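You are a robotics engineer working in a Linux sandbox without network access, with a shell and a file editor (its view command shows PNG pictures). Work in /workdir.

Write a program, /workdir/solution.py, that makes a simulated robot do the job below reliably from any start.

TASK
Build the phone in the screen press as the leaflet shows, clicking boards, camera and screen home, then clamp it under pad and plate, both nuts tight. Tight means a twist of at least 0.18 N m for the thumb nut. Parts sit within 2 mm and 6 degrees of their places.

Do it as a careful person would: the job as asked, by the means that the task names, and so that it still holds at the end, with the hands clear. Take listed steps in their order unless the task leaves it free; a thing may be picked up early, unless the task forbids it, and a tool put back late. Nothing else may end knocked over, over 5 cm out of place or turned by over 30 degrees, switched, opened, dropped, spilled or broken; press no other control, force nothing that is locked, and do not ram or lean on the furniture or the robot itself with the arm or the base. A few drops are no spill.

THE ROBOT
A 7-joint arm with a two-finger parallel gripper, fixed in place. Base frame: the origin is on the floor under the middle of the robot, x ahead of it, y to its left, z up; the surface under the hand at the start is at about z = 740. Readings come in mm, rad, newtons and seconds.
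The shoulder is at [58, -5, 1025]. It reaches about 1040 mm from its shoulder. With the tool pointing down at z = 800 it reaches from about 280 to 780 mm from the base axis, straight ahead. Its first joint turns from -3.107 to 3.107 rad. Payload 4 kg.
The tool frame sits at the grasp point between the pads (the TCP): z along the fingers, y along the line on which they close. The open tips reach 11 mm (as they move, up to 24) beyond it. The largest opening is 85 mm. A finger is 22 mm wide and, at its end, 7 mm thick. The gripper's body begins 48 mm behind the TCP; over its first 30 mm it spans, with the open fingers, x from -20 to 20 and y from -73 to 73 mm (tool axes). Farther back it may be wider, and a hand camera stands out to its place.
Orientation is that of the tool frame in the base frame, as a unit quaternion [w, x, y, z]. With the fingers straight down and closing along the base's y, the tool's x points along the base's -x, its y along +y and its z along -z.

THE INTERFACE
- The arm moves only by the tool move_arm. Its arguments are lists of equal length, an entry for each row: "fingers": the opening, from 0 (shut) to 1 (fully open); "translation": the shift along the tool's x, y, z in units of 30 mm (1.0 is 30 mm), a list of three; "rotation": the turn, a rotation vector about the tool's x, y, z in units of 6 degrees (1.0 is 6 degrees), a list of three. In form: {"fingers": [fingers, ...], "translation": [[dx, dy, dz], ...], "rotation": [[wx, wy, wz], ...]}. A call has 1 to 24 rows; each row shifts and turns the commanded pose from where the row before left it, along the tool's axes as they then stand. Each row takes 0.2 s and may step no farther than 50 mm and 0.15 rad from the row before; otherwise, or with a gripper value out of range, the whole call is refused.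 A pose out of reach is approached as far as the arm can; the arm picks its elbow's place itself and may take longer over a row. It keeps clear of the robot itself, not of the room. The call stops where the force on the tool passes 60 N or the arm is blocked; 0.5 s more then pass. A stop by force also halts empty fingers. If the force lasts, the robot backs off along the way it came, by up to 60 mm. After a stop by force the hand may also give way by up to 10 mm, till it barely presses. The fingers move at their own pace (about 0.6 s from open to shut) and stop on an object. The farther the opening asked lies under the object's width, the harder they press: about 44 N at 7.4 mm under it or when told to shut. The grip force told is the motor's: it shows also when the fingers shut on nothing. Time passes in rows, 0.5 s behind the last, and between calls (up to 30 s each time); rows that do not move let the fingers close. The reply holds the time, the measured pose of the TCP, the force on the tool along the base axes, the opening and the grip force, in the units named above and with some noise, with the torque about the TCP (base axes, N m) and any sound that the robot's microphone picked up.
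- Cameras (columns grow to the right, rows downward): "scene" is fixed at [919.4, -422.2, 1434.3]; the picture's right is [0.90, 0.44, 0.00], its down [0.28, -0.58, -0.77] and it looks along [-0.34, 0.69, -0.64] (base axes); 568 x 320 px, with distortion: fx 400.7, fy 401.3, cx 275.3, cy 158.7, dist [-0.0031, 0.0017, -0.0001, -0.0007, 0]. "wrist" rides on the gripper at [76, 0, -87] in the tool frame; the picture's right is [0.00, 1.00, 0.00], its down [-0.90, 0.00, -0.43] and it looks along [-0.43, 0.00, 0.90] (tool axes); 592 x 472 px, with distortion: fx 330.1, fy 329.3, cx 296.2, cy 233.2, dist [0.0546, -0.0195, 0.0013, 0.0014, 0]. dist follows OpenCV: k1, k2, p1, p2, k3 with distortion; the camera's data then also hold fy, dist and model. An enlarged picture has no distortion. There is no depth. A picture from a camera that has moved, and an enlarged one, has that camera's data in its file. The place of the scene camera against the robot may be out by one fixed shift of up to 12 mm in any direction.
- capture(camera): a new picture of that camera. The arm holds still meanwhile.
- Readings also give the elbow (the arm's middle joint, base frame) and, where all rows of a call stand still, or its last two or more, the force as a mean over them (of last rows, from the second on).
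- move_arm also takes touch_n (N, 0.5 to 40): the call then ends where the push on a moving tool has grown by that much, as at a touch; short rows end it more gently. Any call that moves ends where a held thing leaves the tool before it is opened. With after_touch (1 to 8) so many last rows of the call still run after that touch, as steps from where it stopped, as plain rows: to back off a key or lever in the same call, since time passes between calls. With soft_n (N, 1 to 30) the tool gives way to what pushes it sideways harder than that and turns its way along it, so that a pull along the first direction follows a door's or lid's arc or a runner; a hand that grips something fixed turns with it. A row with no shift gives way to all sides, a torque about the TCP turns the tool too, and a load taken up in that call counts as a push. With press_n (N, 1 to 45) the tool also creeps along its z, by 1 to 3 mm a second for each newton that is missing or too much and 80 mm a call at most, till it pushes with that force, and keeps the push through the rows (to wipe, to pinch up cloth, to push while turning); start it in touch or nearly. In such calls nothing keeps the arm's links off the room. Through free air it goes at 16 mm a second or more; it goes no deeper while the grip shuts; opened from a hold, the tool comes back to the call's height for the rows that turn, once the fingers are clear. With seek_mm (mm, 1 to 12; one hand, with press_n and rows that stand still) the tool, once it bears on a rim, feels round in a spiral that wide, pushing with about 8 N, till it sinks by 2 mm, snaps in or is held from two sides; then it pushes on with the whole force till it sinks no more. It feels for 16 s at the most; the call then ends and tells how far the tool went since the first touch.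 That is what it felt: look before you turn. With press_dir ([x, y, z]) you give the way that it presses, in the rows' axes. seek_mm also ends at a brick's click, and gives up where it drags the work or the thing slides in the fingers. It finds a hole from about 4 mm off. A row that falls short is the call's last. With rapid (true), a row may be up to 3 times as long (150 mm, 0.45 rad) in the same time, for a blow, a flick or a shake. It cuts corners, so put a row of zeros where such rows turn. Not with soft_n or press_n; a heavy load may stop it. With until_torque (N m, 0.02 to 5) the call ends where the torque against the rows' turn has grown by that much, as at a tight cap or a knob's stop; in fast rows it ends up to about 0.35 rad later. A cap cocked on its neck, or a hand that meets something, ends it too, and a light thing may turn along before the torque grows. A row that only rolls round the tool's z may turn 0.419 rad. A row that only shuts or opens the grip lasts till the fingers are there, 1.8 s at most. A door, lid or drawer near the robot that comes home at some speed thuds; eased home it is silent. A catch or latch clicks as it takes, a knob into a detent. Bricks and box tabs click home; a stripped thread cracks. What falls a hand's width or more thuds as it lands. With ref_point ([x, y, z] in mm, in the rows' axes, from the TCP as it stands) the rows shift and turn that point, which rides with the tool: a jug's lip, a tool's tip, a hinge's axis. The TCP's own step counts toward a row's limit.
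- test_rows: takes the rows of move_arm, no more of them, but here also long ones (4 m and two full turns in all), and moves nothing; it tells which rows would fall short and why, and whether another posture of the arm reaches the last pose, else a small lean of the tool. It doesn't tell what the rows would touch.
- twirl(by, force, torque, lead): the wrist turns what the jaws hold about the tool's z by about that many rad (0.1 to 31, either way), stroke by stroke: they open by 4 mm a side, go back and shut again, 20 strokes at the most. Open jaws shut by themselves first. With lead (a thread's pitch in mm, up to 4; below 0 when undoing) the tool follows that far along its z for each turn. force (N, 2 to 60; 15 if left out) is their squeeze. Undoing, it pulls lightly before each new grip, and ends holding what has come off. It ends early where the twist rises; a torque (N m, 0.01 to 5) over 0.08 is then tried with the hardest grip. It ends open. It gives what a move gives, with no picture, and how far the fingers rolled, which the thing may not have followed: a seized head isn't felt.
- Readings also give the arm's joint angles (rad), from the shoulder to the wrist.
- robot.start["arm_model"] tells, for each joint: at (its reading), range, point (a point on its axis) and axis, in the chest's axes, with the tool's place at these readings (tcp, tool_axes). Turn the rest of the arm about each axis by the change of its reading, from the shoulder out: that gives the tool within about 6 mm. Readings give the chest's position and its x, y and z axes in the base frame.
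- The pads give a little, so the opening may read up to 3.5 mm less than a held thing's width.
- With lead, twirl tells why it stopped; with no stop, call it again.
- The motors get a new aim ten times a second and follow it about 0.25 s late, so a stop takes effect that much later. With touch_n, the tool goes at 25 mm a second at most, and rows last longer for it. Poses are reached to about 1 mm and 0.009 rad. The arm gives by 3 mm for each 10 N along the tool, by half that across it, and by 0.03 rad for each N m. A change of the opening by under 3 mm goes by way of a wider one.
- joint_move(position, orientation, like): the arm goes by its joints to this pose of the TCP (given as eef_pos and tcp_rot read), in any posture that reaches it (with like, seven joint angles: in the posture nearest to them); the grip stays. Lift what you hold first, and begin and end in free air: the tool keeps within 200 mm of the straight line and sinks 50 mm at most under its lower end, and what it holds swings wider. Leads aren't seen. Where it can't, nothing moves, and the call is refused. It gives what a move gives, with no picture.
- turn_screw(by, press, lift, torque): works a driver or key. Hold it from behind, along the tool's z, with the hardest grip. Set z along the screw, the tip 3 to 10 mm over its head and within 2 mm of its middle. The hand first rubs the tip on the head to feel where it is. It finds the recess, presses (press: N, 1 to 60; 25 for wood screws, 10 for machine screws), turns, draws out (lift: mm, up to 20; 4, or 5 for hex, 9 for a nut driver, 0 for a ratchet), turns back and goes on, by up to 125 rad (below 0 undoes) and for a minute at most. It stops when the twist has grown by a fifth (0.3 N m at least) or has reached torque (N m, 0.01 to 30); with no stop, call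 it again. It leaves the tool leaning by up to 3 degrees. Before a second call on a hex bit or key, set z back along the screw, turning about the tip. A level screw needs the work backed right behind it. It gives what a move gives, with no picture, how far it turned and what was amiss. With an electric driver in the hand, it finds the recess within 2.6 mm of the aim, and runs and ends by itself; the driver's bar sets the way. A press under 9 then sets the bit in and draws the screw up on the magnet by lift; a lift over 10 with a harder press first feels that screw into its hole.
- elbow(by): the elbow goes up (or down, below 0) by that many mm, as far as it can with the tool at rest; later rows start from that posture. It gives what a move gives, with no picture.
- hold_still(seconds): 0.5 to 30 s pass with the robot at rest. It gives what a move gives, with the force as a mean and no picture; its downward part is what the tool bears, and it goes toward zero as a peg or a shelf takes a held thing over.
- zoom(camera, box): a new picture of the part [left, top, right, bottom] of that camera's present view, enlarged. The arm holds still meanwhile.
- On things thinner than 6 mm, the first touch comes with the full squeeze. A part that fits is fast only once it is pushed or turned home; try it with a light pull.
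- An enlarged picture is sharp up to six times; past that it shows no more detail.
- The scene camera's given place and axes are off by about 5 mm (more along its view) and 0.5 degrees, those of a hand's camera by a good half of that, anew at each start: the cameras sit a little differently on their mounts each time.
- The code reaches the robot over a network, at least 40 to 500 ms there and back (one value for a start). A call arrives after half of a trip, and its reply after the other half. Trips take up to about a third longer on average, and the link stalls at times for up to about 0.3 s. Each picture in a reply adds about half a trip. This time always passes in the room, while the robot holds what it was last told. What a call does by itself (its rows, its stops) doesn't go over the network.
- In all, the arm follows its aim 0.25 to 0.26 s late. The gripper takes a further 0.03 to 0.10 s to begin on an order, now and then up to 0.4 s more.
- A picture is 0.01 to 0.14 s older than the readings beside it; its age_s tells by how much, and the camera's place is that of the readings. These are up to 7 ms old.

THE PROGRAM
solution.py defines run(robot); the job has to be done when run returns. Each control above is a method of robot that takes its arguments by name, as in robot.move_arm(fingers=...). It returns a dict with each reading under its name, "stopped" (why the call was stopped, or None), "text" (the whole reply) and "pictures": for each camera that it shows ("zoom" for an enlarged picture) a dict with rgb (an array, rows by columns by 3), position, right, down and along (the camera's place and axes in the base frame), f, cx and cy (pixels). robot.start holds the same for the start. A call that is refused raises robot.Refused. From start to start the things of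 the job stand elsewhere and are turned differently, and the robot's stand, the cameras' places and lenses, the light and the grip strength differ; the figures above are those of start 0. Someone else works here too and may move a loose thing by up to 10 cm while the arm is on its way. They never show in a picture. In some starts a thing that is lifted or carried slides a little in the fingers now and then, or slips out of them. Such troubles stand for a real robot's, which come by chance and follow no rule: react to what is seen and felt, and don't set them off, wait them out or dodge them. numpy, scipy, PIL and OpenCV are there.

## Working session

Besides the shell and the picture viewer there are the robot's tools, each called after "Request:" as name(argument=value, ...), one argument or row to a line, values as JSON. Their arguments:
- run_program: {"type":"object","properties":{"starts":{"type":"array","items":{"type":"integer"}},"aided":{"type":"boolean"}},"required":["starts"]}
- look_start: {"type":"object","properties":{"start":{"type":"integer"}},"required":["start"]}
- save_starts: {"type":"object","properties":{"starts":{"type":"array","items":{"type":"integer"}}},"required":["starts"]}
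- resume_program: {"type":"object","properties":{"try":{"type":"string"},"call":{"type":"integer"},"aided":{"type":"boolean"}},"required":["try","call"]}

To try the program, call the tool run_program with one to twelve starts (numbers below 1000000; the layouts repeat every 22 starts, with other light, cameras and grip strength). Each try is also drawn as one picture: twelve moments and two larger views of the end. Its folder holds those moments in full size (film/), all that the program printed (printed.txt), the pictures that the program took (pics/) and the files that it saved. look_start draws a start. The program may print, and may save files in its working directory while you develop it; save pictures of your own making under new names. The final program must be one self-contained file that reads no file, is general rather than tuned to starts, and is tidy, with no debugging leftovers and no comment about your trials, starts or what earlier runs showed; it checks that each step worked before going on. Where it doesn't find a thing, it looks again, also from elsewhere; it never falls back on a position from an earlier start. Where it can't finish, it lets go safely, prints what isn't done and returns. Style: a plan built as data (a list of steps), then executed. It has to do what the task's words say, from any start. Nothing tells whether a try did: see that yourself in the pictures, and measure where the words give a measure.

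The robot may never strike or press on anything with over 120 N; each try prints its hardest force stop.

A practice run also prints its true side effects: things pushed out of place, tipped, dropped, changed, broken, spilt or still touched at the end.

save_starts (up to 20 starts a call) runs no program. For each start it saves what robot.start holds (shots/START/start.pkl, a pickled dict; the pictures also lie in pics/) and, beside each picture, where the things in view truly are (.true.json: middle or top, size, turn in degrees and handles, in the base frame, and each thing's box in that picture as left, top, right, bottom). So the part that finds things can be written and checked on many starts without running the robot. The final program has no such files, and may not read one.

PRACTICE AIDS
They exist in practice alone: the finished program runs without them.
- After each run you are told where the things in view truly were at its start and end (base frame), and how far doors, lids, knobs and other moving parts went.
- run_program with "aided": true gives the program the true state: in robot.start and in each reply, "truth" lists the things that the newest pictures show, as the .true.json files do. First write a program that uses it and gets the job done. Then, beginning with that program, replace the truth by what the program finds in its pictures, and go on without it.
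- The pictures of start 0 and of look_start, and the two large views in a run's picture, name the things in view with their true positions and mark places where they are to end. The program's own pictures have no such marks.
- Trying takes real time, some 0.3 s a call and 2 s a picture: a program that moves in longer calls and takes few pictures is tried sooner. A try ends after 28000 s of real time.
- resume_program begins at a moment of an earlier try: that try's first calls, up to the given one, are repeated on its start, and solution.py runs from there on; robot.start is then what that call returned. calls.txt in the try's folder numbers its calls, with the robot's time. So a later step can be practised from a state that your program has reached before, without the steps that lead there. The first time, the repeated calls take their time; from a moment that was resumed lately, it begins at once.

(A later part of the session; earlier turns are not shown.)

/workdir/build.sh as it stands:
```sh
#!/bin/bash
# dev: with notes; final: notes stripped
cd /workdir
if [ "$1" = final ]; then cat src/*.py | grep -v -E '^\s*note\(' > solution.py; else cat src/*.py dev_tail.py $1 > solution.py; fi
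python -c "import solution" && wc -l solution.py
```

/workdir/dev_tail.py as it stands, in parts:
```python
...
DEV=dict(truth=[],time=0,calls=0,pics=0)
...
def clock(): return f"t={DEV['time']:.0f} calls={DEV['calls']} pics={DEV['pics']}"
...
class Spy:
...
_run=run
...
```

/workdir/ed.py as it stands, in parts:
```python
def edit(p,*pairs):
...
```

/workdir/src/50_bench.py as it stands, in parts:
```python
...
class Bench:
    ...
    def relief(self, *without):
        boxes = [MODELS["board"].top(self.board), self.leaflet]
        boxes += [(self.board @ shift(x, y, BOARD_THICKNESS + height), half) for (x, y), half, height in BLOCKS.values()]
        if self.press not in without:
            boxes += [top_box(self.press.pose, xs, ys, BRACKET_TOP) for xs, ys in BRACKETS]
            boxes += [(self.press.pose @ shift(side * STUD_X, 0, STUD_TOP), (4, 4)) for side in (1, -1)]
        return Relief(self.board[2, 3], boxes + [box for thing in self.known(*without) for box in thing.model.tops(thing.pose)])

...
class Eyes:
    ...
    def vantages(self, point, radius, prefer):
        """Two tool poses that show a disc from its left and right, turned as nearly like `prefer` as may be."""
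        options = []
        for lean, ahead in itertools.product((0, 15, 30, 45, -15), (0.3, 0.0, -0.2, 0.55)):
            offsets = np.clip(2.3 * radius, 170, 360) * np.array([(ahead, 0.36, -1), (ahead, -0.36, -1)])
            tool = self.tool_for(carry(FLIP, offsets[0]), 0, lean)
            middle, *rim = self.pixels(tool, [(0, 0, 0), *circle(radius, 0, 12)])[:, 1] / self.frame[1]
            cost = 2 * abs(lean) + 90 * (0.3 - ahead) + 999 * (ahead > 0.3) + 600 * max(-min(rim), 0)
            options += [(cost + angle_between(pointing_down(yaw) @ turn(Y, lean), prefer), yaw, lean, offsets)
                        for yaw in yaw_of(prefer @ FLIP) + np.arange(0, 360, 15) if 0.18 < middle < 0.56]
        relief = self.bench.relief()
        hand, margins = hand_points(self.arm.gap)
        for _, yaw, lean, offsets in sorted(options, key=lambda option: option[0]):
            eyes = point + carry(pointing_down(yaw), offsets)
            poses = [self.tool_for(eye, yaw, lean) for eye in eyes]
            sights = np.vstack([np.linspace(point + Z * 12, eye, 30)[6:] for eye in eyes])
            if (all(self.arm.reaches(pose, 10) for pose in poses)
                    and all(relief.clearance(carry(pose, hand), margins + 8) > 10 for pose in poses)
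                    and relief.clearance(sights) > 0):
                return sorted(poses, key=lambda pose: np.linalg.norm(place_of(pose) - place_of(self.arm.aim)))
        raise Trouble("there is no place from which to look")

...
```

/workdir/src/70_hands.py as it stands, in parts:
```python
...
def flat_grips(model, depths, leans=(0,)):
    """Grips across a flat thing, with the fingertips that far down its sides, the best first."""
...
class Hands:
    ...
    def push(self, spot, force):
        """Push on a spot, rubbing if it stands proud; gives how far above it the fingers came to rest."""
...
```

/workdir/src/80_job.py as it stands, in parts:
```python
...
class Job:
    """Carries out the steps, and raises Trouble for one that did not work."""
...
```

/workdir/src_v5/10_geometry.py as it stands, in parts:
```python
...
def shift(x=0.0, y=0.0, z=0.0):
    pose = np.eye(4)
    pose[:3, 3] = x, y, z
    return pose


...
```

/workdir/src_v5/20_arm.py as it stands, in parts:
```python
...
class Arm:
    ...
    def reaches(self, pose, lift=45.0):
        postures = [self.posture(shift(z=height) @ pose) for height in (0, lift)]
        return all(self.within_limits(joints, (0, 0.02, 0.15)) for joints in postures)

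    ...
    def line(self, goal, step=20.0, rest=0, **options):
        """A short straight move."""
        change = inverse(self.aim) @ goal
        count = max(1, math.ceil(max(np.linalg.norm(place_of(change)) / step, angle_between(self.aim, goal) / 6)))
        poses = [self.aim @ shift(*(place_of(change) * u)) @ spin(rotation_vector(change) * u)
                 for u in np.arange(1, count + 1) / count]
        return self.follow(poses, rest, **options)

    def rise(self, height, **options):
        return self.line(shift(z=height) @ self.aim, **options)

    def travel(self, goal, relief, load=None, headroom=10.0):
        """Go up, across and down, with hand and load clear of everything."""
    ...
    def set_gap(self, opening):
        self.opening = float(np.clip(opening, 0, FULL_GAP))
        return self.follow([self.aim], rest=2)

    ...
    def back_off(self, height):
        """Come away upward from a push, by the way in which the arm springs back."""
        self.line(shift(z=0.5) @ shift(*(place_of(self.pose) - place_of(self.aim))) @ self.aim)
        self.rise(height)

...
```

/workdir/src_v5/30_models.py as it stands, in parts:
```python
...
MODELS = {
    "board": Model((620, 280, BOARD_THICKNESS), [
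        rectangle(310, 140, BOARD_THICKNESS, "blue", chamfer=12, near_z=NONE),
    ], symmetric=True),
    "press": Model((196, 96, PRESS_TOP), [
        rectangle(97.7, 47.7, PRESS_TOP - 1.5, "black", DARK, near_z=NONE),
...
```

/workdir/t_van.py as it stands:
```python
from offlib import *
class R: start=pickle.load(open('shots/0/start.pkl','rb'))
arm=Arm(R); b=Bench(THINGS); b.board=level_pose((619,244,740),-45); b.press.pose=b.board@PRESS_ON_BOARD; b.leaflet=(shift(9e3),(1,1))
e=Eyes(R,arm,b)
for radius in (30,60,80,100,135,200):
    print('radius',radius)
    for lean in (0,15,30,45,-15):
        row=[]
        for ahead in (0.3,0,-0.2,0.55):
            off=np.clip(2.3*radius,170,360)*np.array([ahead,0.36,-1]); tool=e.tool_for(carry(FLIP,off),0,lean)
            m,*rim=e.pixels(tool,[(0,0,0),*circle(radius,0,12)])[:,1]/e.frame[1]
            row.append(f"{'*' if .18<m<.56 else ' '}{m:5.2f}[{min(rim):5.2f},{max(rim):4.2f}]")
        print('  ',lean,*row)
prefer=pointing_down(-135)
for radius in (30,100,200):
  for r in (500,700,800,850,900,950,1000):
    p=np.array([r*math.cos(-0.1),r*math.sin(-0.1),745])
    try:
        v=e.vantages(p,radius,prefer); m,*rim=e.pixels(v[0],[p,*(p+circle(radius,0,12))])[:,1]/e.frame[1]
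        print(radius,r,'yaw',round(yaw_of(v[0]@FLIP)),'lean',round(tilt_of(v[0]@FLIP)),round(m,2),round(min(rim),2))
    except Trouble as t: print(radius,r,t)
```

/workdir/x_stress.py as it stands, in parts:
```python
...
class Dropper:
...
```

```bash
cd /workdir; cat > /tmp/e3.py <<'EOF'
from ed import edit
edit('src/50_bench.py',
 ('''        options = []
        for lean, ahead in''','''        radius, options = min(radius, 156), []
        for lean, ahead in'''),
 ("np.clip(2.3 * radius, 170, 360) * np.array","max(2.3 * radius, 170) * np.array"),
)
EOF
PYTHONPATH=. python /tmp/e3.py; ./build.sh; python t_van.py | tail -21; python t_fake.py; cat x_stress.py; cat x_pop.py | head -50; sed -n '/^MODELS/,/^BLOCKS/p' src/30_models.py | head -5; python -c "
from solution import *
for n,m in MODELS.items(): print(n,m.size)"
```

```text
2368 solution.py
30 500 yaw -135 lean 0 0.39 0.26
30 700 yaw -135 lean 0 0.39 0.26
30 800 yaw -135 lean 15 0.36 0.23
30 850 yaw -165 lean 15 0.36 0.23
30 900 yaw 180 lean 15 0.36 0.23
30 950 yaw 180 lean 30 0.55 0.43
30 1000 there is no place from which to look
100 500 yaw -135 lean 0 0.39 0.04
100 700 yaw -135 lean 0 0.39 0.04
100 800 yaw -150 lean 15 0.36 0.01
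100 850 yaw -165 lean 15 0.36 0.02
100 900 yaw -165 lean 30 0.55 0.26
100 950 yaw 180 lean 30 0.41 0.12
100 1000 there is no place from which to look
200 500 yaw -135 lean 0 0.39 -0.09
200 700 yaw -150 lean 15 0.36 -0.1
200 800 yaw 180 lean 15 0.36 -0.1
200 850 yaw 180 lean 30 0.55 0.17
200 900 yaw -165 lean 30 0.41 0.05
200 950 yaw 180 lean 30 0.41 0.04
200 1000 there is no place from which to look
undefined set()
unused {'check_clips', 'run_down', 'seat', '__str__', 'tighten', '_', '__getattr__'}
unknown attrs {'RIMS', 'DRUMS'}

# ---- experiment: roll parts over, let go of them on the way, record how they look
import pickle
_follow=Arm.follow
def follow(self,poses,rest=0,**o):
    if DEV.get('drop') is not None and len(poses)>5:
        u=DEV.pop('drop'); k=max(int(u*len(poses)),2); first=max(k-4,0)
        if first: _follow(self,poses[:first])
        DEV['drop_row']=(k-first-1)
        r=_follow(self,poses[first:k+2],rest=1)
        self.opening=min(self.opening+16,85); print('    ! let go in row',k,'of',len(poses),'z',round(poses[k][2,3]-746))
        return dict(r,stopped='dropped on purpose')
    return _follow(self,poses,rest,**o)
Arm.follow=follow
class Dropper:
    def __init__(s,r): s.r=r; s.start=r.start; s.Refused=r.Refused
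    def __getattr__(s,n):
        def call(**k):
            if n=='move_arm' and DEV.get('drop_row') is not None:
                j=DEV.pop('drop_row'); k['fingers']=[f if i<j else min(f+16/85,1) for i,f in enumerate(k['fingers'])]
            return getattr(s.r,n)(**k)
        return call

_bring=Hands.bring
def bring(self,target,height):
    far=np.linalg.norm(flat(place_of(target)-self.held.middle))>60
    DEV['drop']=DEV['dice'].uniform(0.3,0.97) if far and DEV['left'] and DEV['dice'].random()<0.3 else None
    DEV['left']-=DEV['drop'] is not None
    try: _bring(self,target,height)
    finally: DEV['drop']=None
Hands.bring=bring
def run(robot):
    DEV['dice']=np.random.default_rng(int(robot.start['pictures']['wrist']['rgb'].sum())); DEV['left']=5
    _run(Dropper(Spy(robot))); print(clock())

MODES={(451,87):'nolatch',(283,332):'nolatch',(540,60):'provoke',(239,393):'provoke',(473,89):'even',(170,427):'even',(446,311):'even'}
def truth_of(nut):
    T=[t for t in DEV['now'] if t['name']=='thumb nut']
    if not T: return '?'
    t=min(T,key=lambda t:np.linalg.norm(nut.middle-t['centre'])); return f"{t['yaw']:.0f}"
def x_gaps(self,steps):
    out=[]
    for s in steps:
        nut=self.things[s.thing]; press=self.bench.press; hs=[]
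        for spot in (nut.pose@shift(z=16),press.pose@shift(s.place[0]*0.6,0,PLATE_TOP)):
            self.hands.touch(spot,3); hs.append(self.arm.tip()[2]-press.pose[2,3]-PLATE_TOP); self.arm.back_off(8)
        out.append(hs[0]-16-hs[1]); print('   touch',nut.name,np.array(hs)-(16,0),'gap',round(out[-1],2))
    return out
def x_grab(self,nut,yaw=-45):
    arm=self.arm; grip=nut_grip(nut.model,0,0); tool=grip.tool(nut.pose@turn(Z,yaw))
    arm.set_gap(grip.opening+2)
    if np.linalg.norm(place_of(tool)-place_of(arm.aim))>6:
        arm.travel(shift(z=14)@tool,self.bench.relief(),headroom=4); arm.line(tool,touch_n=5)
    else: arm.line(tool)
    arm.settle(tool,across=0.3); arm.set_gap(0)
def x_wring(self,nut,angle,step,limit,leave=True):
    arm=self.arm; x_grab(self,nut); row=[f"g{arm.gap:.1f} y{truth_of(nut)}"]; total=0; t=0; heard=''
    while total<angle-0.1:
        d=min(step,angle-total); n=math.ceil(d/8)
        r=arm.follow([arm.aim@turn(Z,d*(k+1)/n)@shift(z=d*(k+1)/n/360) for k in range(n)],rest=2); total+=d
        t=r['wrist_torque'][2]; row.append(f"{t:.2f}"+('POP' if 'pop' in r['text'] else '')+('SNAP' if 'snap' in r['text'] else ''))
        if t>limit:
            t=np.mean([arm.follow([arm.aim])['wrist_torque'][2] for _ in range(4)]); row.append(f"({t:.2f})")
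            if t>limit: break
    print('  ',nut.name,round(total),' '.join(row),f"g{arm.gap:.1f} y{truth_of(nut)} F{arm.force}")
    arm.set_gap(38); nut.pose=shift(z=-total/360)@nut.pose
    if leave: arm.rise(20)
    return total,t,'POP' in ' '.join(row)
def x_pull(self,nut):
    arm=self.arm; x_grab(self,nut); a=arm.aim; row=[]
    for z in (1,2,3,4,0,-2,-4,0):
        r=arm.follow([shift(z=z)@a],rest=2); row.append(f"{z}:{arm.pose[2,3]-a[2,3]:.1f}mm/{arm.force[2]:.1f}N"+('POP' if 'pop' in r['text'] else '')+('SNAP' if 'snap' in r['text'] else ''))
    print('   pull',nut.name,' '.join(row)); arm.set_gap(38); arm.rise(20)
def x_run_down(self,step):
    nut,press=self.things[step.thing],self.bench.press
    self.finder.find(nut)
    place,_=self.fetch(step)
    if not self.hands.lower(place,step.start,step.slack): raise Trouble('no settle')
    nut.pose=level_pose(place_of(self.hands.lie()),yaw_of(press.pose))
    left=(NUT_ON_STUD-PLATE_TOP-1.7)*2*math.pi
    while left>0.3:
        turned,reached=self.turn_nut(nut,min(left,31),0.08); left=0 if reached or turned<0.3 else left-turned
    self.arm.set_gap(38); self.arm.rise(20)
    self.height_on_stud(step); nut.fitted=True
MODELS = {
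    "board": Model((620, 280, BOARD_THICKNESS), [
        rectangle(310, 140, BOARD_THICKNESS, "blue", chamfer=12, near_z=NONE),
    ], symmetric=True),
    "press": Model((196, 96, PRESS_TOP), [
board [620. 280.   6.]
press [196.  96.  20.]
housing [128.   60.    5.3]
main board [35. 39.  5.]
card reader [16.8 13.8  5. ]
camera [16.2 13.8  5. ]
charging board [19.3 22.   5. ]
motor [19.3 12.3  5. ]
speaker [19.3 16.2  5. ]
battery [60. 55.  5.]
screen [128.   60.    4.8]
pad [118.  52.   8.]
plate [190.  48.   8.]
nut [26.4 26.4 16. ]
```

```bash
cd /workdir; cat > x_stress2.py <<'EOF'
EOF
cat x_stress.py > x_stress2.py; cat >> x_stress2.py <<'EOF'

_check=Job.check_assembly
def check(self,latest):
    if latest.thing==DEV['victim_after'] and not DEV.get('provoked'):
        DEV['provoked']=True; arm,h=self.arm,self.hands; th=self.things[DEV['victim']]; p0=arm.pops
        sx,sy=th.model.size[:2]/2
        try:
            for spot in ((0,-sy-4),(0,sy+4),(sx+4,0)):
                if arm.pops==p0:
                    z=h.push(th.pose@shift(*spot,5),18); print('    ! edge push',spot,round(z,2),arm.snaps,arm.pops)
            if arm.pops==p0:
                g=[g for g in flat_grips(th.model,(1.6,)) if g.hold[1,1]**2>0.5 and arm.reaches(g.tool(th.pose))][0]
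                tool=g.tool(th.pose); arm.set_gap(g.width+4); arm.travel(shift(z=10)@tool,self.bench.relief(),headroom=3); arm.line(tool,touch_n=4); arm.set_gap(0)
                for k in range(8):
                    if arm.pops==p0: arm.rise(1.5,rest=2); print('    ! lift',k,arm.force,arm.gap,arm.snaps,arm.pops)
                arm.set_gap(g.width+4); arm.back_off(12)
        except Trouble as e: print('    ! provoke',e)
    _check(self,latest)
Job.check_assembly=check
def run(robot):
    d=DEV['dice']=np.random.default_rng(int(robot.start['pictures']['wrist']['rgb'].sum())); DEV['left']=3
    DEV['victim_after'],DEV['victim']=[('charging board',)*2,('speaker','charging board'),('main board',)*2,(0,0)][d.integers(4)]
    print('    ! victim',DEV['victim_after'],DEV['victim'])
    _run(Dropper(Spy(robot))); print(clock())
EOF
./build.sh x_stress2.py
```

```text
2426 solution.py
```

Request:
run_program(
  starts=[88,89,90,91,92,93,94,95,96,97],
  aided=true,
)

```text
start 88: the program ran to its end; ended at 2864 s after 1550 calls; force stops 0; side effects: none; picture: runs/025_start88/film.png
truly, at the start (base frame, mm): phone housing middle [537.0, 453.0, 749.0], turned -45.0 degrees; card reader middle [721.0, 7.0, 756.0], turned -45.0 degrees; loudspeaker middle [707.0, 99.0, 756.0], turned -45.0 degrees; vibration motor middle [742.0, 64.0, 756.0], turned -45.0 degrees; phone battery middle [438.0, 437.0, 758.0], turned 47.0 degrees; foam pad middle [902.0, 181.0, 749.0], turned 26.0 degrees; pressure plate middle [555.0, 180.0, 757.0], turned -45.0 degrees; main board middle [494.0, 354.0, 758.0], turned 127.0 degrees; charging board middle [651.0, 78.0, 756.0], turned -45.0 degrees; selfie camera middle [686.0, 42.0, 756.0], turned -45.0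 degrees; new screen middle [475.0, 390.0, 753.0], turned -45.0 degrees; thumb nut middle [693.0, -53.0, 752.0], turned 141.0 degrees; thumb nut middle [672.0, 373.0, 754.0], turned -174.0 degrees; blue job board middle [619.0, 244.0, 746.0], turned -45.0 degrees; screen press middle [647.0, 272.0, 773.0], turned -45.0 degrees
truly, at the end (base frame, mm): phone housing middle [649.0, 273.0, 769.0], turned -45.0 degrees; foam pad middle [649.0, 273.0, 780.0], turned -46.0 degrees; pressure plate middle [649.0, 273.0, 788.0], turned -45.0 degrees; new screen middle [649.0, 273.0, 773.0], turned -45.0 degrees; thumb nut middle [591.0, 331.0, 800.0], turned -40.0 degrees; thumb nut middle [706.0, 215.0, 800.0], turned 56.0 degrees; blue job board middle [620.0, 244.0, 746.0], turned -45.0 degrees; screen press middle [648.0, 273.0, 773.0], turned -45.0 degrees; screen leaflet middle [801.0, 499.0, 873.0], turned -42.0 degrees
0.3 0.1 0.1] yaw 0 tilt 0/0
== run down (nut 2) t=1922 calls=1067 pics=223
  look nut 2 q 0.57 err [-0.  -0.5 -0. ] yaw 0 tilt 2/0 
       level q 0.65 dz -0.11 tilt 2.22 err [ 0.2 -0.6 -0.1] yaw 0 tilt 0/0
  pick nut 2 q 0.57 moved [-0.33  0.08  0.  ] skew 0.0 slant 0.0 cost 0.0
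   closed 26.7 22.1 [-0.75  0.    0.57] [ 0.08 -0.4   0.01]
   gauge q 0.68 [-0.67  0.12 -0.02  0.06 -1.33  0.15] err [-0.2 -0.6  0. ] yaw 0 tilt 1/1
   base press q 0.44 [-0.38  0.56 -0.37] lack 0
   down [ 0.07  0.19 -0.6 ] slack 0.8 [0.  1.2 0.3]
   twirl 15.71 fingers rolled: 15.533 | strokes: 6
   nut on stud q 0.63 [81.8   0.39  3.79] 1.21 err [ 0.1 -0.3 -0.2] yaw 0 tilt 1/0
   twirl 11.88 fingers rolled: 11.886 | strokes: 5
   nut on stud q 0.65 [81.9   0.37  1.82] 0.57 err [ 0.  -0.4 -0.2] yaw 0 tilt 1/0
== tighten t=2130 calls=1131 pics=232
  review press q 0.46 [ 0.48  0.51 -0.    0.    0.   -0.15]
   nut heights [1.89 1.84]
   twirl 10.64 fingers rolled: 10.629 | strokes: 5
   twirl 10.32 fingers rolled: 10.315 | strokes: 5
   nut heights [0.24 0.09]
   wring [0.03 0.08 0.07 0.03 0.1  0.01 0.09 0.01] [26.6 26.6 26.6 26.6 26.6 26.6 26.6 26.6 26.6] 4 0
   wring [0.08 0.03 0.03 0.09 0.1  0.1  0.15 0.04] [26.8 26.8 26.8 26.8 26.8 26.8 26.8 26.8 26.8] 4 0
   wring [0.09 0.15 0.2  0.16 0.23 0.16 0.26 0.31] [25.5 25.5 25.5 25.5 25.5 25.5 25.5 25.5 25.5] 4 0
   wring [0.26 0.3  0.23 0.22 0.25 0.34 0.18 0.25] [25. 25. 25. 25. 25. 25. 25. 25. 25.] 4 0
   wring [-0.18  0.29  0.18  0.35  0.37  0.36  0.34  0.35] [26.2 25.7 24.9 24.9 24.9 24.9 24.9 24.9 25.8] 4 0
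  review press q 0.39 [ 0.47  0.31 -0.    0.   -0.   -0.15]
   wring [-0.16  0.27  0.29  0.31  0.52] [26.1 25.9 25.3 25.3 25.3 25.6] 4 0
  review press q 0.35 [-0.2   0.13 -0.    0.   -0.   -0.1 ]
   wring [-0.16  0.52] [26.3 25.2 25.2] 4 0
  review press q 0.42 [ 0.27 -0.29 -0.    0.   -0.   -0.02]
   wring [ 0.25  0.17 -0.02 -0.11  0.28  0.49  0.46  0.38] [26.4 26.8 26.8 26.5 25.8 25.2 25.5 25.5 26.3] 4 0
  review press q 0.38 [-0.05  0.02 -0.    0.   -0.   -0.06]
   wring [-0.14  0.48  0.42  0.22  0.18  0.04 -0.06 -0.17] [26.4 25.5 25.3 25.5 26.4 26.8 26.8 26.5 25. ] 4 0
  review press q 0.35 [ 0.21  0.07 -0.    0.   -0.   -0.04]
   wring [ 0.36  0.45  0.39  0.16  0.21 -0.04 -0.22  0.42] [25.3 25.3 25.9 26.6 26.9 26.9 26.4 25.3 25.7] 4 0
  review press q 0.3 [-0.11 -0.05 -0.    0.   -0.    0.02]
   nut heights [-0.3 -0.3]
== check clips t=2858 calls=1547 pics=246
The phone is built and clamped.
t=2864 calls=1550 pics=246

start 89: the program ran to its end; ended at 2870 s after 1509 calls; force stops 0; side effects: none; picture: runs/025_start89/film.png
truly, at the start (base frame, mm): phone housing middle [248.0, 372.0, 749.0], turned -119.0 degrees; card reader middle [651.0, 7.0, 756.0], turned -45.0 degrees; loudspeaker middle [636.0, 99.0, 756.0], turned -45.0 degrees; vibration motor middle [672.0, 64.0, 756.0], turned -45.0 degrees; phone battery middle [386.0, 383.0, 758.0], turned 82.0 degrees; foam pad middle [841.0, 84.0, 749.0], turned -72.0 degrees; pressure plate middle [484.0, 180.0, 757.0], turned -45.0 degrees; main board middle [366.0, 505.0, 748.0], turned 7.0 degrees; charging board middle [580.0, 78.0, 756.0], turned -45.0 degrees; selfie camera middle [615.0, 42.0, 756.0], turned -45.0 degrees; new screen middle [404.0, 390.0, 753.0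], turned -45.0 degrees; thumb nut middle [523.0, 14.0, 748.0], turned 129.0 degrees; thumb nut middle [466.0, 76.0, 748.0], turned 127.0 degrees; blue job board middle [548.0, 244.0, 746.0], turned -45.0 degrees; screen press middle [576.0, 272.0, 773.0], turned -45.0 degrees
truly, at the end (base frame, mm): phone housing middle [578.0, 270.0, 769.0], turned -46.0 degrees; foam pad middle [577.0, 270.0, 780.0], turned -46.0 degrees; pressure plate middle [578.0, 270.0, 788.0], turned -46.0 degrees; new screen middle [578.0, 270.0, 773.0], turned -46.0 degrees; thumb nut middle [520.0, 329.0, 800.0], turned -17.0 degrees; thumb nut middle [635.0, 211.0, 800.0], turned -11.0 degrees; blue job board middle [549.0, 243.0, 746.0], turned -45.0 degrees; screen press middle [578.0, 270.0, 773.0], turned -46.0 degrees; screen leaflet middle [795.0, 438.0, 873.0], turned -59.0 degrees
.52 -0.02 -0.67 -0.01] err [ 0.5 -0.6  0.7] yaw 0 tilt 1/0
   base press q 0.48 [-0.01 -0.15 -0.04] lack 0
   down [0.6  0.93 0.03] slack 0.8 [ 0.7  1.  -0.4]
   twirl 15.71 fingers rolled: 15.708 | strokes: 6
   nut on stud q 0.67 [82.47 -0.1   3.86] 0.35 err [ 0.2 -0.5 -0. ] yaw 0 tilt 0/0
   twirl 12.33 fingers rolled: 12.322 | strokes: 5
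   nut on stud q 0.63 [82.36 -0.53  1.29] 0.82 err [-0.1 -0.7 -0.6] yaw 0 tilt 1/0
== tighten t=2182 calls=1113 pics=261
  review press q 0.46 [ 0.24 -0.34 -0.    0.   -0.   -0.1 ]
   nut heights [2.15 1.45]
   twirl 12.23 fingers rolled: 12.235 | strokes: 5
   twirl 7.83 fingers rolled: 7.837 | strokes: 4
   nut heights [0.15 0.35]
   wring [ 0.03 -0.02  0.01  0.03  0.03  0.03  0.01  0.03] [26.8 26.8 26.8 26.8 26.8 26.8 26.8 26.8 26.8] 4 0
   wring [ 0.    0.03 -0.02 -0.01  0.01  0.05  0.03  0.01] [26.8 26.8 26.8 26.8 26.8 26.8 26.8 26.8 26.8] 4 0
    ! 1260 heard: pop
   wring [0.05 0.06 0.09 0.08 0.07 0.09 0.   0.07] [25.4 25.4 25.4 25.4 25.4 25.4 25.4 25.4 25.4] 4 1
    ! 1273 heard: snap
   wring [0.   0.   0.09 0.13 0.12 0.22 0.09 0.14] [27. 27. 27. 27. 27. 27. 27. 27. 27.] 5 1
   wring [-0.07  0.08  0.1   0.14  0.19  0.23  0.19  0.27] [26.7 25.8 24.7 24.7 25.4 25.4 25.4 26.1 26.6] 5 1
  review press q 0.42 [ 0.28 -0.45 -0.    0.   -0.   -0.09]
   wring [0.36 0.19 0.22 0.2  0.1  0.22 0.21 0.16] [24.8 25.2 25.2 25.2 25.2 25.2 25.2 25.2 25.2] 5 1
   wring [ 0.12  0.12  0.28  0.18  0.23  0.17  0.13 -0.11] [25.1 25.1 25.1 25.1 25.1 26.  26.8 26.8 26.8] 5 1
  review press q 0.46 [ 0.22 -0.09 -0.    0.   -0.   -0.05]
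   wring [-0.09  0.31  0.29  0.18  0.3   0.31  0.3   0.33] [26.4 25.7 25.4 25.4 25.4 25.4 25.4 25.4 25.5] 5 1
   wring [ 0.07 -0.05 -0.09  0.22  0.36  0.35  0.1   0.07] [26.8 26.8 26.8 26.2 24.7 25.3 25.4 26.3 26.7] 5 1
  review press q 0.5 [ 0.08  0.13 -0.    0.   -0.   -0.02]
   wring [-0.14  0.24  0.25  0.24  0.21  0.16  0.08 -0.03] [26.3 25.7 25.  25.  25.9 26.7 26.7 26.7 25.7] 5 1
  review press q 0.52 [ 0.2   0.03 -0.    0.   -0.   -0.03]
   wring [ 0.01 -0.03  0.15  0.35  0.22  0.22  0.17  0.06] [26.8 26.8 26.2 24.9 25.  26.4 26.7 26.7 26.5] 5 1
  review press q 0.51 [ 0.28 -0.18 -0.    0.   -0.    0.06]
   wring [ 0.04  0.   -0.07  0.22  0.33  0.21  0.13  0.11] [26.6 26.6 26.  25.8 25.1 25.6 26.4 26.8 26.8] 5 1
  review press q 0.48 [-0.02  0.03 -0.    0.   -0.   -0.04]
   nut heights [-0.3  -0.35]
== check clips t=2864 calls=1506 pics=275
The phone is built and clamped.
t=2870 calls=1509 pics=275

start 90: the program ran to its end; ended at 1988 s after 1291 calls; force stops 0; side effects: none; picture: runs/025_start90/film.png
truly, at the start (base frame, mm): phone housing middle [467.0, 453.0, 749.0], turned -45.0 degrees; card reader middle [651.0, 7.0, 756.0], turned -45.0 degrees; loudspeaker middle [636.0, 99.0, 756.0], turned -45.0 degrees; vibration motor middle [672.0, 64.0, 756.0], turned -45.0 degrees; phone battery middle [392.0, 468.0, 756.0], turned -115.0 degrees; foam pad middle [854.0, 124.0, 750.0], turned 1.0 degrees; pressure plate middle [484.0, 180.0, 757.0], turned -45.0 degrees; main board middle [447.0, 358.0, 758.0], turned -164.0 degrees; charging board middle [580.0, 78.0, 756.0], turned -45.0 degrees; selfie camera middle [615.0, 42.0, 756.0], turned -45.0 degrees; new screen middle [404.0, 390.0, 753.0], turned -45.0 degrees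; thumb nut middle [598.0, 7.0, 754.0], turned -149.0 degrees; thumb nut middle [678.0, 320.0, 752.0], turned -14.0 degrees; screen press middle [576.0, 272.0, 773.0], turned -45.0 degrees; blue job board middle [548.0, 244.0, 746.0], turned -45.0 degrees; screen leaflet middle [725.0, 508.0, 873.0], turned -45.0 degrees
truly, at the end (base frame, mm): phone housing middle [578.0, 272.0, 769.0], turned -46.0 degrees; foam pad middle [578.0, 272.0, 780.0], turned -45.0 degrees; pressure plate middle [577.0, 273.0, 788.0], turned -46.0 degrees; new screen middle [578.0, 272.0, 773.0], turned -46.0 degrees; thumb nut middle [634.0, 214.0, 800.0], turned 78.0 degrees; thumb nut middle [520.0, 331.0, 800.0], turned -130.0 degrees; blue job board middle [548.0, 244.0, 746.0], turned -45.0 degrees; screen press middle [577.0, 272.0, 773.0], turned -46.0 degrees; screen leaflet middle [725.0, 508.0, 873.0], turned -45.0 degrees
 cost 0.0
   closed 25.2 22.4 [-0.28  0.   -0.38] [ 0.04 -0.04  0.22]
   gauge q 0.73 [-1.61  0.1  -0.11 -0.1  -0.65 -0.02] err [0.3 0.1 0.6] yaw 0 tilt 0/0
   base press q 0.36 [-0.65  0.19 -0.13] lack 0
   down [-0.72 -0.56 -0.51] slack 0.8 [ 1.8 -1.5 -2. ]
   twirl 15.71 fingers rolled: 15.708 | strokes: 6
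   nut on stud q 0.64 [82.22 -0.62  3.39] 0.7 err [0.6 0.1 0.5] yaw 0 tilt 1/0
   twirl 9.38 fingers rolled: 9.39 | strokes: 4
   nut on stud q 0.63 [82.53 -0.63  2.22] 0.59 err [ 0.8 -0.1  0.4] yaw 0 tilt 1/0
== tighten t=1398 calls=850 pics=184
  review press q 0.47 [ 0.01 -0.23  0.   -0.    0.   -0.29]
   nut heights [1.15 2.15]
   twirl 5.94 fingers rolled: 5.934 | strokes: 3
   twirl 12.23 fingers rolled: 12.217 | strokes: 5
   nut heights [ 0.3 -0. ]
   twirl 1.86 fingers rolled: 1.239 | strokes: 3 | stopped: the twist at the wrist rose to the torque asked for
   nut heights [-0.   -0.15]
   wring [0.04 0.01 0.07 0.08 0.15 0.16 0.12 0.16] [25.2 25.2 25.2 25.2 25.2 25.2 25.2 25.2 25.2] 4 0
   wring [-0.14  0.18  0.07  0.09  0.16  0.2   0.06  0.11] [26.4 25.4 24.4 24.4 24.4 24.4 24.4 24.4 24.4] 4 0
   wring [-0.12  0.11  0.12  0.15  0.05  0.16  0.3   0.26] [26.5 25.9 25.2 25.2 25.2 25.2 25.2 25.2 25.2] 4 0
   wring [-0.13  0.2   0.37  0.24  0.3   0.4   0.2   0.25] [27.  26.1 24.6 25.1 25.1 25.1 25.1 25.1 25.1] 4 0
   wring [-0.11  0.3   0.28  0.46  0.54] [26.3 25.4 25.2 25.2 25.2 25.2] 4 0
  review press q 0.52 [ 0.18  0.    0.   -0.    0.   -0.2 ]
   wring [-0.12  0.39  0.28  0.28  0.47  0.29  0.45  0.3 ] [26.4 25.4 25.2 25.2 25.2 25.2 25.2 25.2 25.7] 4 0
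   wring [ 0.28  0.26  0.03 -0.1   0.33  0.19  0.42  0.55] [26.3 26.7 26.7 26.8 25.8 25.3 25.3 25.3 25.7] 4 0
  review press q 0.55 [ 0.19  0.02  0.   -0.    0.   -0.03]
   wring [-0.14  0.36  0.48  0.46  0.18  0.06 -0.05 -0.12] [26.3 25.6 25.1 25.1 25.9 27.  27.  26.5 25.8] 4 0
  review press q 0.42 [ 0.07 -0.22  0.    0.   -0.   -0.02]
   wring [-0.15  0.39  0.39  0.28  0.3   0.15  0.04  0.02] [26.3 25.5 25.3 25.7 26.4 27.  27.  26.6 25.1] 4 0
  review press q 0.44 [ 0.04  0.13  0.    0.    0.   -0.05]
   wring [ 0.   -0.22  0.27  0.32  0.57] [26.8 26.4 25.6 25.2 25.2 25.7] 4 0
  review press q 0.48 [ 0.12  0.08  0.    0.    0.   -0.04]
   wring [ 0.27  0.1   0.03 -0.15  0.53] [26.3 26.7 26.7 26.4 25.2 25.2] 4 0
  review press q 0.47 [0.07 0.02 0.   0.   0.   0.04]
   nut heights [-0.36 -0.31]
== check clips t=1983 calls=1288 pics=198
The phone is built and clamped.
t=1988 calls=1291 pics=198

start 91: the program ran to its end; ended at 1020 s after 627 calls; force stops 0; side effects: none; picture: runs/025_start91/film.png
truly, at the start (base frame, mm): phone housing middle [467.0, 453.0, 749.0], turned -45.0 degrees; card reader middle [651.0, 7.0, 756.0], turned -45.0 degrees; loudspeaker middle [636.0, 99.0, 756.0], turned -45.0 degrees; vibration motor middle [672.0, 64.0, 756.0], turned -45.0 degrees; phone battery middle [407.0, 428.0, 758.0], turned 169.0 degrees; foam pad middle [747.0, 184.0, 750.0], turned 111.0 degrees; pressure plate middle [484.0, 180.0, 757.0], turned -45.0 degrees; main board middle [309.0, 270.0, 747.0], turned 163.0 degrees; charging board middle [580.0, 78.0, 756.0], turned -45.0 degrees; selfie camera middle [615.0, 42.0, 756.0], turned -45.0 degrees; new screen middle [404.0, 390.0, 753.0], turned -45.0 degrees; thumb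 nut middle [414.0, 128.0, 748.0], turned -112.0 degrees; thumb nut middle [612.0, -63.0, 748.0], turned -162.0 degrees
truly, at the end (base frame, mm): phone housing middle [576.0, 272.0, 769.0], turned -45.0 degrees; card reader middle [613.0, 264.0, 771.0], turned -45.0 degrees; loudspeaker middle [636.0, 99.0, 756.0], turned -45.0 degrees; vibration motor middle [635.0, 175.0, 752.0], turned -46.0 degrees; phone battery middle [669.0, 159.0, 749.0], turned 135.0 degrees; foam pad middle [747.0, 184.0, 750.0], turned 111.0 degrees; pressure plate middle [484.0, 180.0, 757.0], turned -45.0 degrees; main board middle [600.0, 237.0, 771.0], turned -45.0 degrees; charging board middle [542.0, 309.0, 771.0], turned -46.0 degrees; selfie camera middle [627.0, 251.0, 771.0], turned -45.0 degrees; new screen middle [404.0, 390.0, 753.0], turned -45.0 degrees; thumb nut middle [414.0, 128.0, 748.0], turned -112.0 degrees; thumb nut middle [612.0, -63.0, 748.0], turned -162.0 degrees; blue job board middle [548.0, 244.0, 746.0], turned -45.0 degrees; screen press middle [576.0, 272.0, 773.0], turned -45.0 degrees; screen leaflet middle [759.0, 475.0, 873.0], turned -59.0 degrees
 
  look battery q 0.91 err [ 0.  -0.6 -0.5] yaw -0 tilt 0/0 
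       level q 0.9 dz -0.06 tilt 0.34 err [ 0.  -0.6 -0.6] yaw -0 tilt 0/0
  look motor q 0.83 err [ 0.4 -0.3  0.1] yaw 0 tilt 21/22 
seat (motor): there is no way to grip the motor
  review press q 0.66 [-0.07  0.03  0.    0.   -0.   -0.03]
== seat (motor) t=837 calls=539 pics=143
  look motor q 0.85 err [ 0.3 -0.4 -0.4] yaw 0 tilt 21/22 
  look battery q 0.89 err [ 0.  -0.8 -0.6] yaw -0 tilt 0/0 
       level q 0.88 dz 0.01 tilt 0.33 err [ 0.1 -0.7 -0.6] yaw 0 tilt 0/0
  look motor q 0.86 err [ 0.5 -0.4 -0.4] yaw 0 tilt 21/22 
seat (motor): there is no way to grip the motor
  review press q 0.74 [ 0.05  0.14 -0.    0.   -0.    0.  ]
== seat (motor) t=872 calls=556 pics=151
  look motor q 0.85 err [ 0.3 -0.7 -0.4] yaw -0 tilt 21/22 
  look battery q 0.91 err [ 0.2 -0.6 -0.2] yaw -0 tilt 1/0 
       level q 0.75 dz -0.38 tilt 0.62 err [-0.  -0.5 -0.6] yaw 0 tilt 0/0
  look motor q 0.86 err [ 0.3 -0.5 -0.3] yaw 0 tilt 21/22 
seat (motor): there is no way to grip the motor
  review press q 0.74 [-0.17 -0.22  0.    0.   -0.    0.04]
== seat (motor) t=907 calls=573 pics=159
  look motor q 0.84 err [ 0.4 -0.4 -0.2] yaw 0 tilt 21/22 
  look battery q 0.92 err [ 0.1 -0.7 -0.3] yaw -0 tilt 1/0 
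       level q 0.84 dz -0.22 tilt 0.51 err [ 0.1 -0.7 -0.6] yaw -0 tilt 0/0
  look motor q 0.87 err [ 0.2 -0.4 -0.3] yaw -0 tilt 21/22 
seat (motor): there is no way to grip the motor
  review press q 0.73 [ 0.01  0.14  0.    0.   -0.    0.  ]
== seat (motor) t=944 calls=590 pics=167
  look motor q 0.89 err [ 0.5 -0.4  0.1] yaw -0 tilt 21/22 
  look battery q 0.89 err [-0.2 -0.7 -0.5] yaw -0 tilt 0/0 
       level q 0.88 dz -0.04 tilt 0.38 err [-0.2 -0.7 -0.6] yaw -0 tilt 0/0
  look motor q 0.87 err [ 0.4 -0.5  0.1] yaw 0 tilt 21/22 
seat (motor): there is no way to grip the motor
  review press q 0.79 [ 0.2  -0.02 -0.    0.   -0.    0.  ]
== seat (motor) t=979 calls=607 pics=175
  look motor q 0.78 err [ 0.4 -0.4  0. ] yaw 1 tilt 21/22 
  look battery q 0.91 err [ 0.2 -0.6 -0.3] yaw -0 tilt 0/0 
       level q 0.85 dz -0.22 tilt 0.43 err [ 0.1 -0.6 -0.6] yaw -0 tilt 0/0
  look motor q 0.85 err [ 0.2 -0.5 -0.2] yaw -0 tilt 21/22 
seat (motor): there is no way to grip the motor
  review press q 0.78 [-0.19  0.1  -0.    0.   -0.   -0.03]
Not done: seat (motor), seat (speaker), seat (battery), seat (screen), seat (pad), seat (plate), run down (nut 1), run down (nut 2), tighten, check clips
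t=1020 calls=627 pics=183

start 92: the program ran to its end; ended at 3970 s after 2741 calls; force stops 0; side effects: none; picture: runs/025_start92/film.png
truly, at the start (base frame, mm): phone housing middle [467.0, 523.0, 749.0], turned -45.0 degrees; card reader middle [651.0, 78.0, 756.0], turned -45.0 degrees; loudspeaker middle [636.0, 170.0, 756.0], turned -45.0 degrees; vibration motor middle [672.0, 134.0, 756.0], turned -45.0 degrees; phone battery middle [351.0, 329.0, 751.0], turned -15.0 degrees; foam pad middle [849.0, 203.0, 750.0], turned -123.0 degrees; pressure plate middle [484.0, 251.0, 757.0], turned -45.0 degrees; main board middle [210.0, 491.0, 743.0], turned -43.0 degrees; charging board middle [580.0, 148.0, 756.0], turned -45.0 degrees; selfie camera middle [615.0, 113.0, 756.0], turned -45.0 degrees; new screen middle [404.0, 461.0, 753.0], turned -45.0 degrees; thumb nut middle [651.0, 215.0, 754.0], turned -88.0 degrees; thumb nut middle [780.0, 293.0, 751.0], turned -167.0 degrees; blue job board middle [548.0, 315.0, 746.0], turned -45.0 degrees; screen press middle [576.0, 343.0, 773.0], turned -45.0 degrees; screen leaflet middle [683.0, 577.0, 873.0], turned -39.0 degrees
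truly, at the end (base frame, mm): phone housing middle [573.0, 345.0, 769.0], turned -45.0 degrees; foam pad middle [572.0, 346.0, 780.0], turned 135.0 degrees; pressure plate middle [572.0, 346.0, 788.0], turned -45.0 degrees; new screen middle [573.0, 345.0, 773.0], turned -45.0 degrees; thumb nut middle [515.0, 404.0, 800.0], turned 177.0 degrees; thumb nut middle [630.0, 287.0, 800.0], turned 102.0 degrees; blue job board middle [546.0, 316.0, 746.0], turned -45.0 degrees; screen press middle [573.0, 345.0, 773.0], turned -45.0 degrees; screen leaflet middle [683.0, 577.0, 873.0], turned -39.0 degrees
.08  0.03 -0.07  0.17  0.2 ] [25.5 25.3 25.7 26.7 26.7 26.7 26.1 25.1 26. ] 4 0
  review press q 0.49 [-0.26  0.14 -0.    0.   -0.   -0.07]
   wring [-0.02 -0.06  0.17  0.17  0.11  0.05  0.03 -0.05] [27.  26.4 25.7 25.2 25.7 26.7 26.7 26.7 25.8] 4 0
   wring [ 0.12  0.23  0.13  0.07 -0.07 -0.05  0.17  0.22] [25.9 24.8 26.1 26.6 26.6 26.6 26.  24.8 25.9] 4 0
   wring [ 0.02 -0.04  0.13  0.19  0.18  0.1   0.03 -0.06] [27.1 27.1 26.3 25.2 25.7 27.1 27.1 27.1 25.8] 4 0
   wring [ 0.02  0.12  0.18  0.11  0.04 -0.01  0.08  0.19] [26.3 25.1 26.1 26.9 26.9 26.9 25.9 24.5 26.1] 4 0
   wring [-0.04 -0.07  0.13  0.13  0.07  0.1   0.06 -0.05] [26.8 26.8 25.9 24.7 26.1 26.7 26.7 26.7 26. ] 4 0
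   wring [ 0.03  0.22  0.13  0.13  0.01 -0.12 -0.09  0.21] [26.2 25.3 26.2 26.9 26.9 26.9 25.8 25.4 25.5] 4 0
   wring [ 0.05 -0.09  0.19  0.11  0.18  0.08  0.04 -0.14] [26.9 26.9 26.1 24.7 26.  26.8 26.8 26.8 26. ] 4 0
   wring [-0.05  0.18  0.09  0.03  0.03 -0.04 -0.09  0.26] [26.  25.3 25.4 26.3 26.7 26.7 26.4 25.2 25.4] 4 0
  review press q 0.64 [-0.32  0.27 -0.   -0.   -0.    0.01]
   wring [-0.01  0.02  0.1   0.17  0.16  0.13  0.06 -0.04] [26.7 26.7 26.  24.8 25.9 26.8 26.8 26.8 26.1] 4 0
   wring [-0.1   0.19  0.2   0.1   0.08 -0.02 -0.13  0.24] [26.1 25.2 25.6 26.3 27.1 27.1 26.5 25.2 25.7] 4 0
  review press q 0.51 [-0.21 -0.09  0.    0.    0.   -0.01]
   wring [-0.01 -0.02  0.01  0.19  0.08  0.11  0.07 -0.08] [26.8 26.8 26.  24.8 26.  26.9 26.9 26.9 25.9] 4 0
   wring [-0.08  0.29  0.14  0.16  0.1   0.01 -0.09  0.24] [26.5 25.2 25.7 26.7 26.8 26.8 26.4 25.3 25.5] 4 0
  review press q 0.47 [-0.08  0.2   0.   -0.    0.   -0.01]
   wring [-0.01 -0.04  0.03  0.19  0.22  0.13  0.01 -0.05] [26.6 26.6 25.9 25.6 26.3 27.  27.  27.  26.3] 4 0
   wring [-0.04 -0.04 -0.02  0.15  0.07  0.07  0.01  0.02] [26.8 26.8 26.  25.2 25.6 26.4 26.9 26.9 26.4] 4 0
   wring [-0.02  0.02 -0.06  0.24  0.14  0.16  0.08 -0.02] [26.9 26.9 26.5 25.3 25.6 26.5 26.7 26.7 26.4] 4 0
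  review press q 0.48 [-0.32  0.34  0.   -0.    0.    0.  ]
   wring [ 0.08 -0.05 -0.2   0.28  0.22  0.05  0.06  0.01] [26.9 26.9 26.3 25.  25.5 26.4 26.6 26.6 26.5] 4 0
  review press q 0.51 [-0.14  0.04 -0.    0.   -0.    0.06]
   wring [-0.02  0.01 -0.13  0.28  0.23  0.1   0.07 -0.04] [26.9 26.9 26.5 25.6 25.8 26.6 26.7 26.7 26.1] 4 0
  review press q 0.47 [-0.2   0.27 -0.    0.   -0.   -0.01]
   nut heights [-0.15 -0.1 ]
== check clips t=3965 calls=2738 pics=244
The phone is built and clamped.
t=3970 calls=2741 pics=244

start 93: the program ran to its end; ended at 3019 s after 1747 calls; force stops 0; side effects: none; picture: runs/025_start93/film.png
truly, at the start (base frame, mm): phone housing middle [254.0, 563.0, 746.0], turned 40.0 degrees; card reader middle [651.0, 149.0, 756.0], turned -45.0 degrees; loudspeaker middle [636.0, 240.0, 756.0], turned -45.0 degrees; vibration motor middle [672.0, 205.0, 756.0], turned -45.0 degrees; phone battery middle [425.0, 549.0, 758.0], turned -61.0 degrees; foam pad middle [813.0, 204.0, 749.0], turned -141.0 degrees; pressure plate middle [484.0, 322.0, 757.0], turned -45.0 degrees; main board middle [685.0, 309.0, 749.0], turned -53.0 degrees; charging board middle [580.0, 219.0, 756.0], turned -45.0 degrees; selfie camera middle [615.0, 184.0, 756.0], turned -45.0 degrees; new screen middle [404.0, 532.0, 753.0], turned -45.0 degrees; thumb nut middle [853.0, 345.0, 748.0], turned -103.0 degrees; thumb nut middle [717.0, 346.0, 754.0], turned 46.0 degrees
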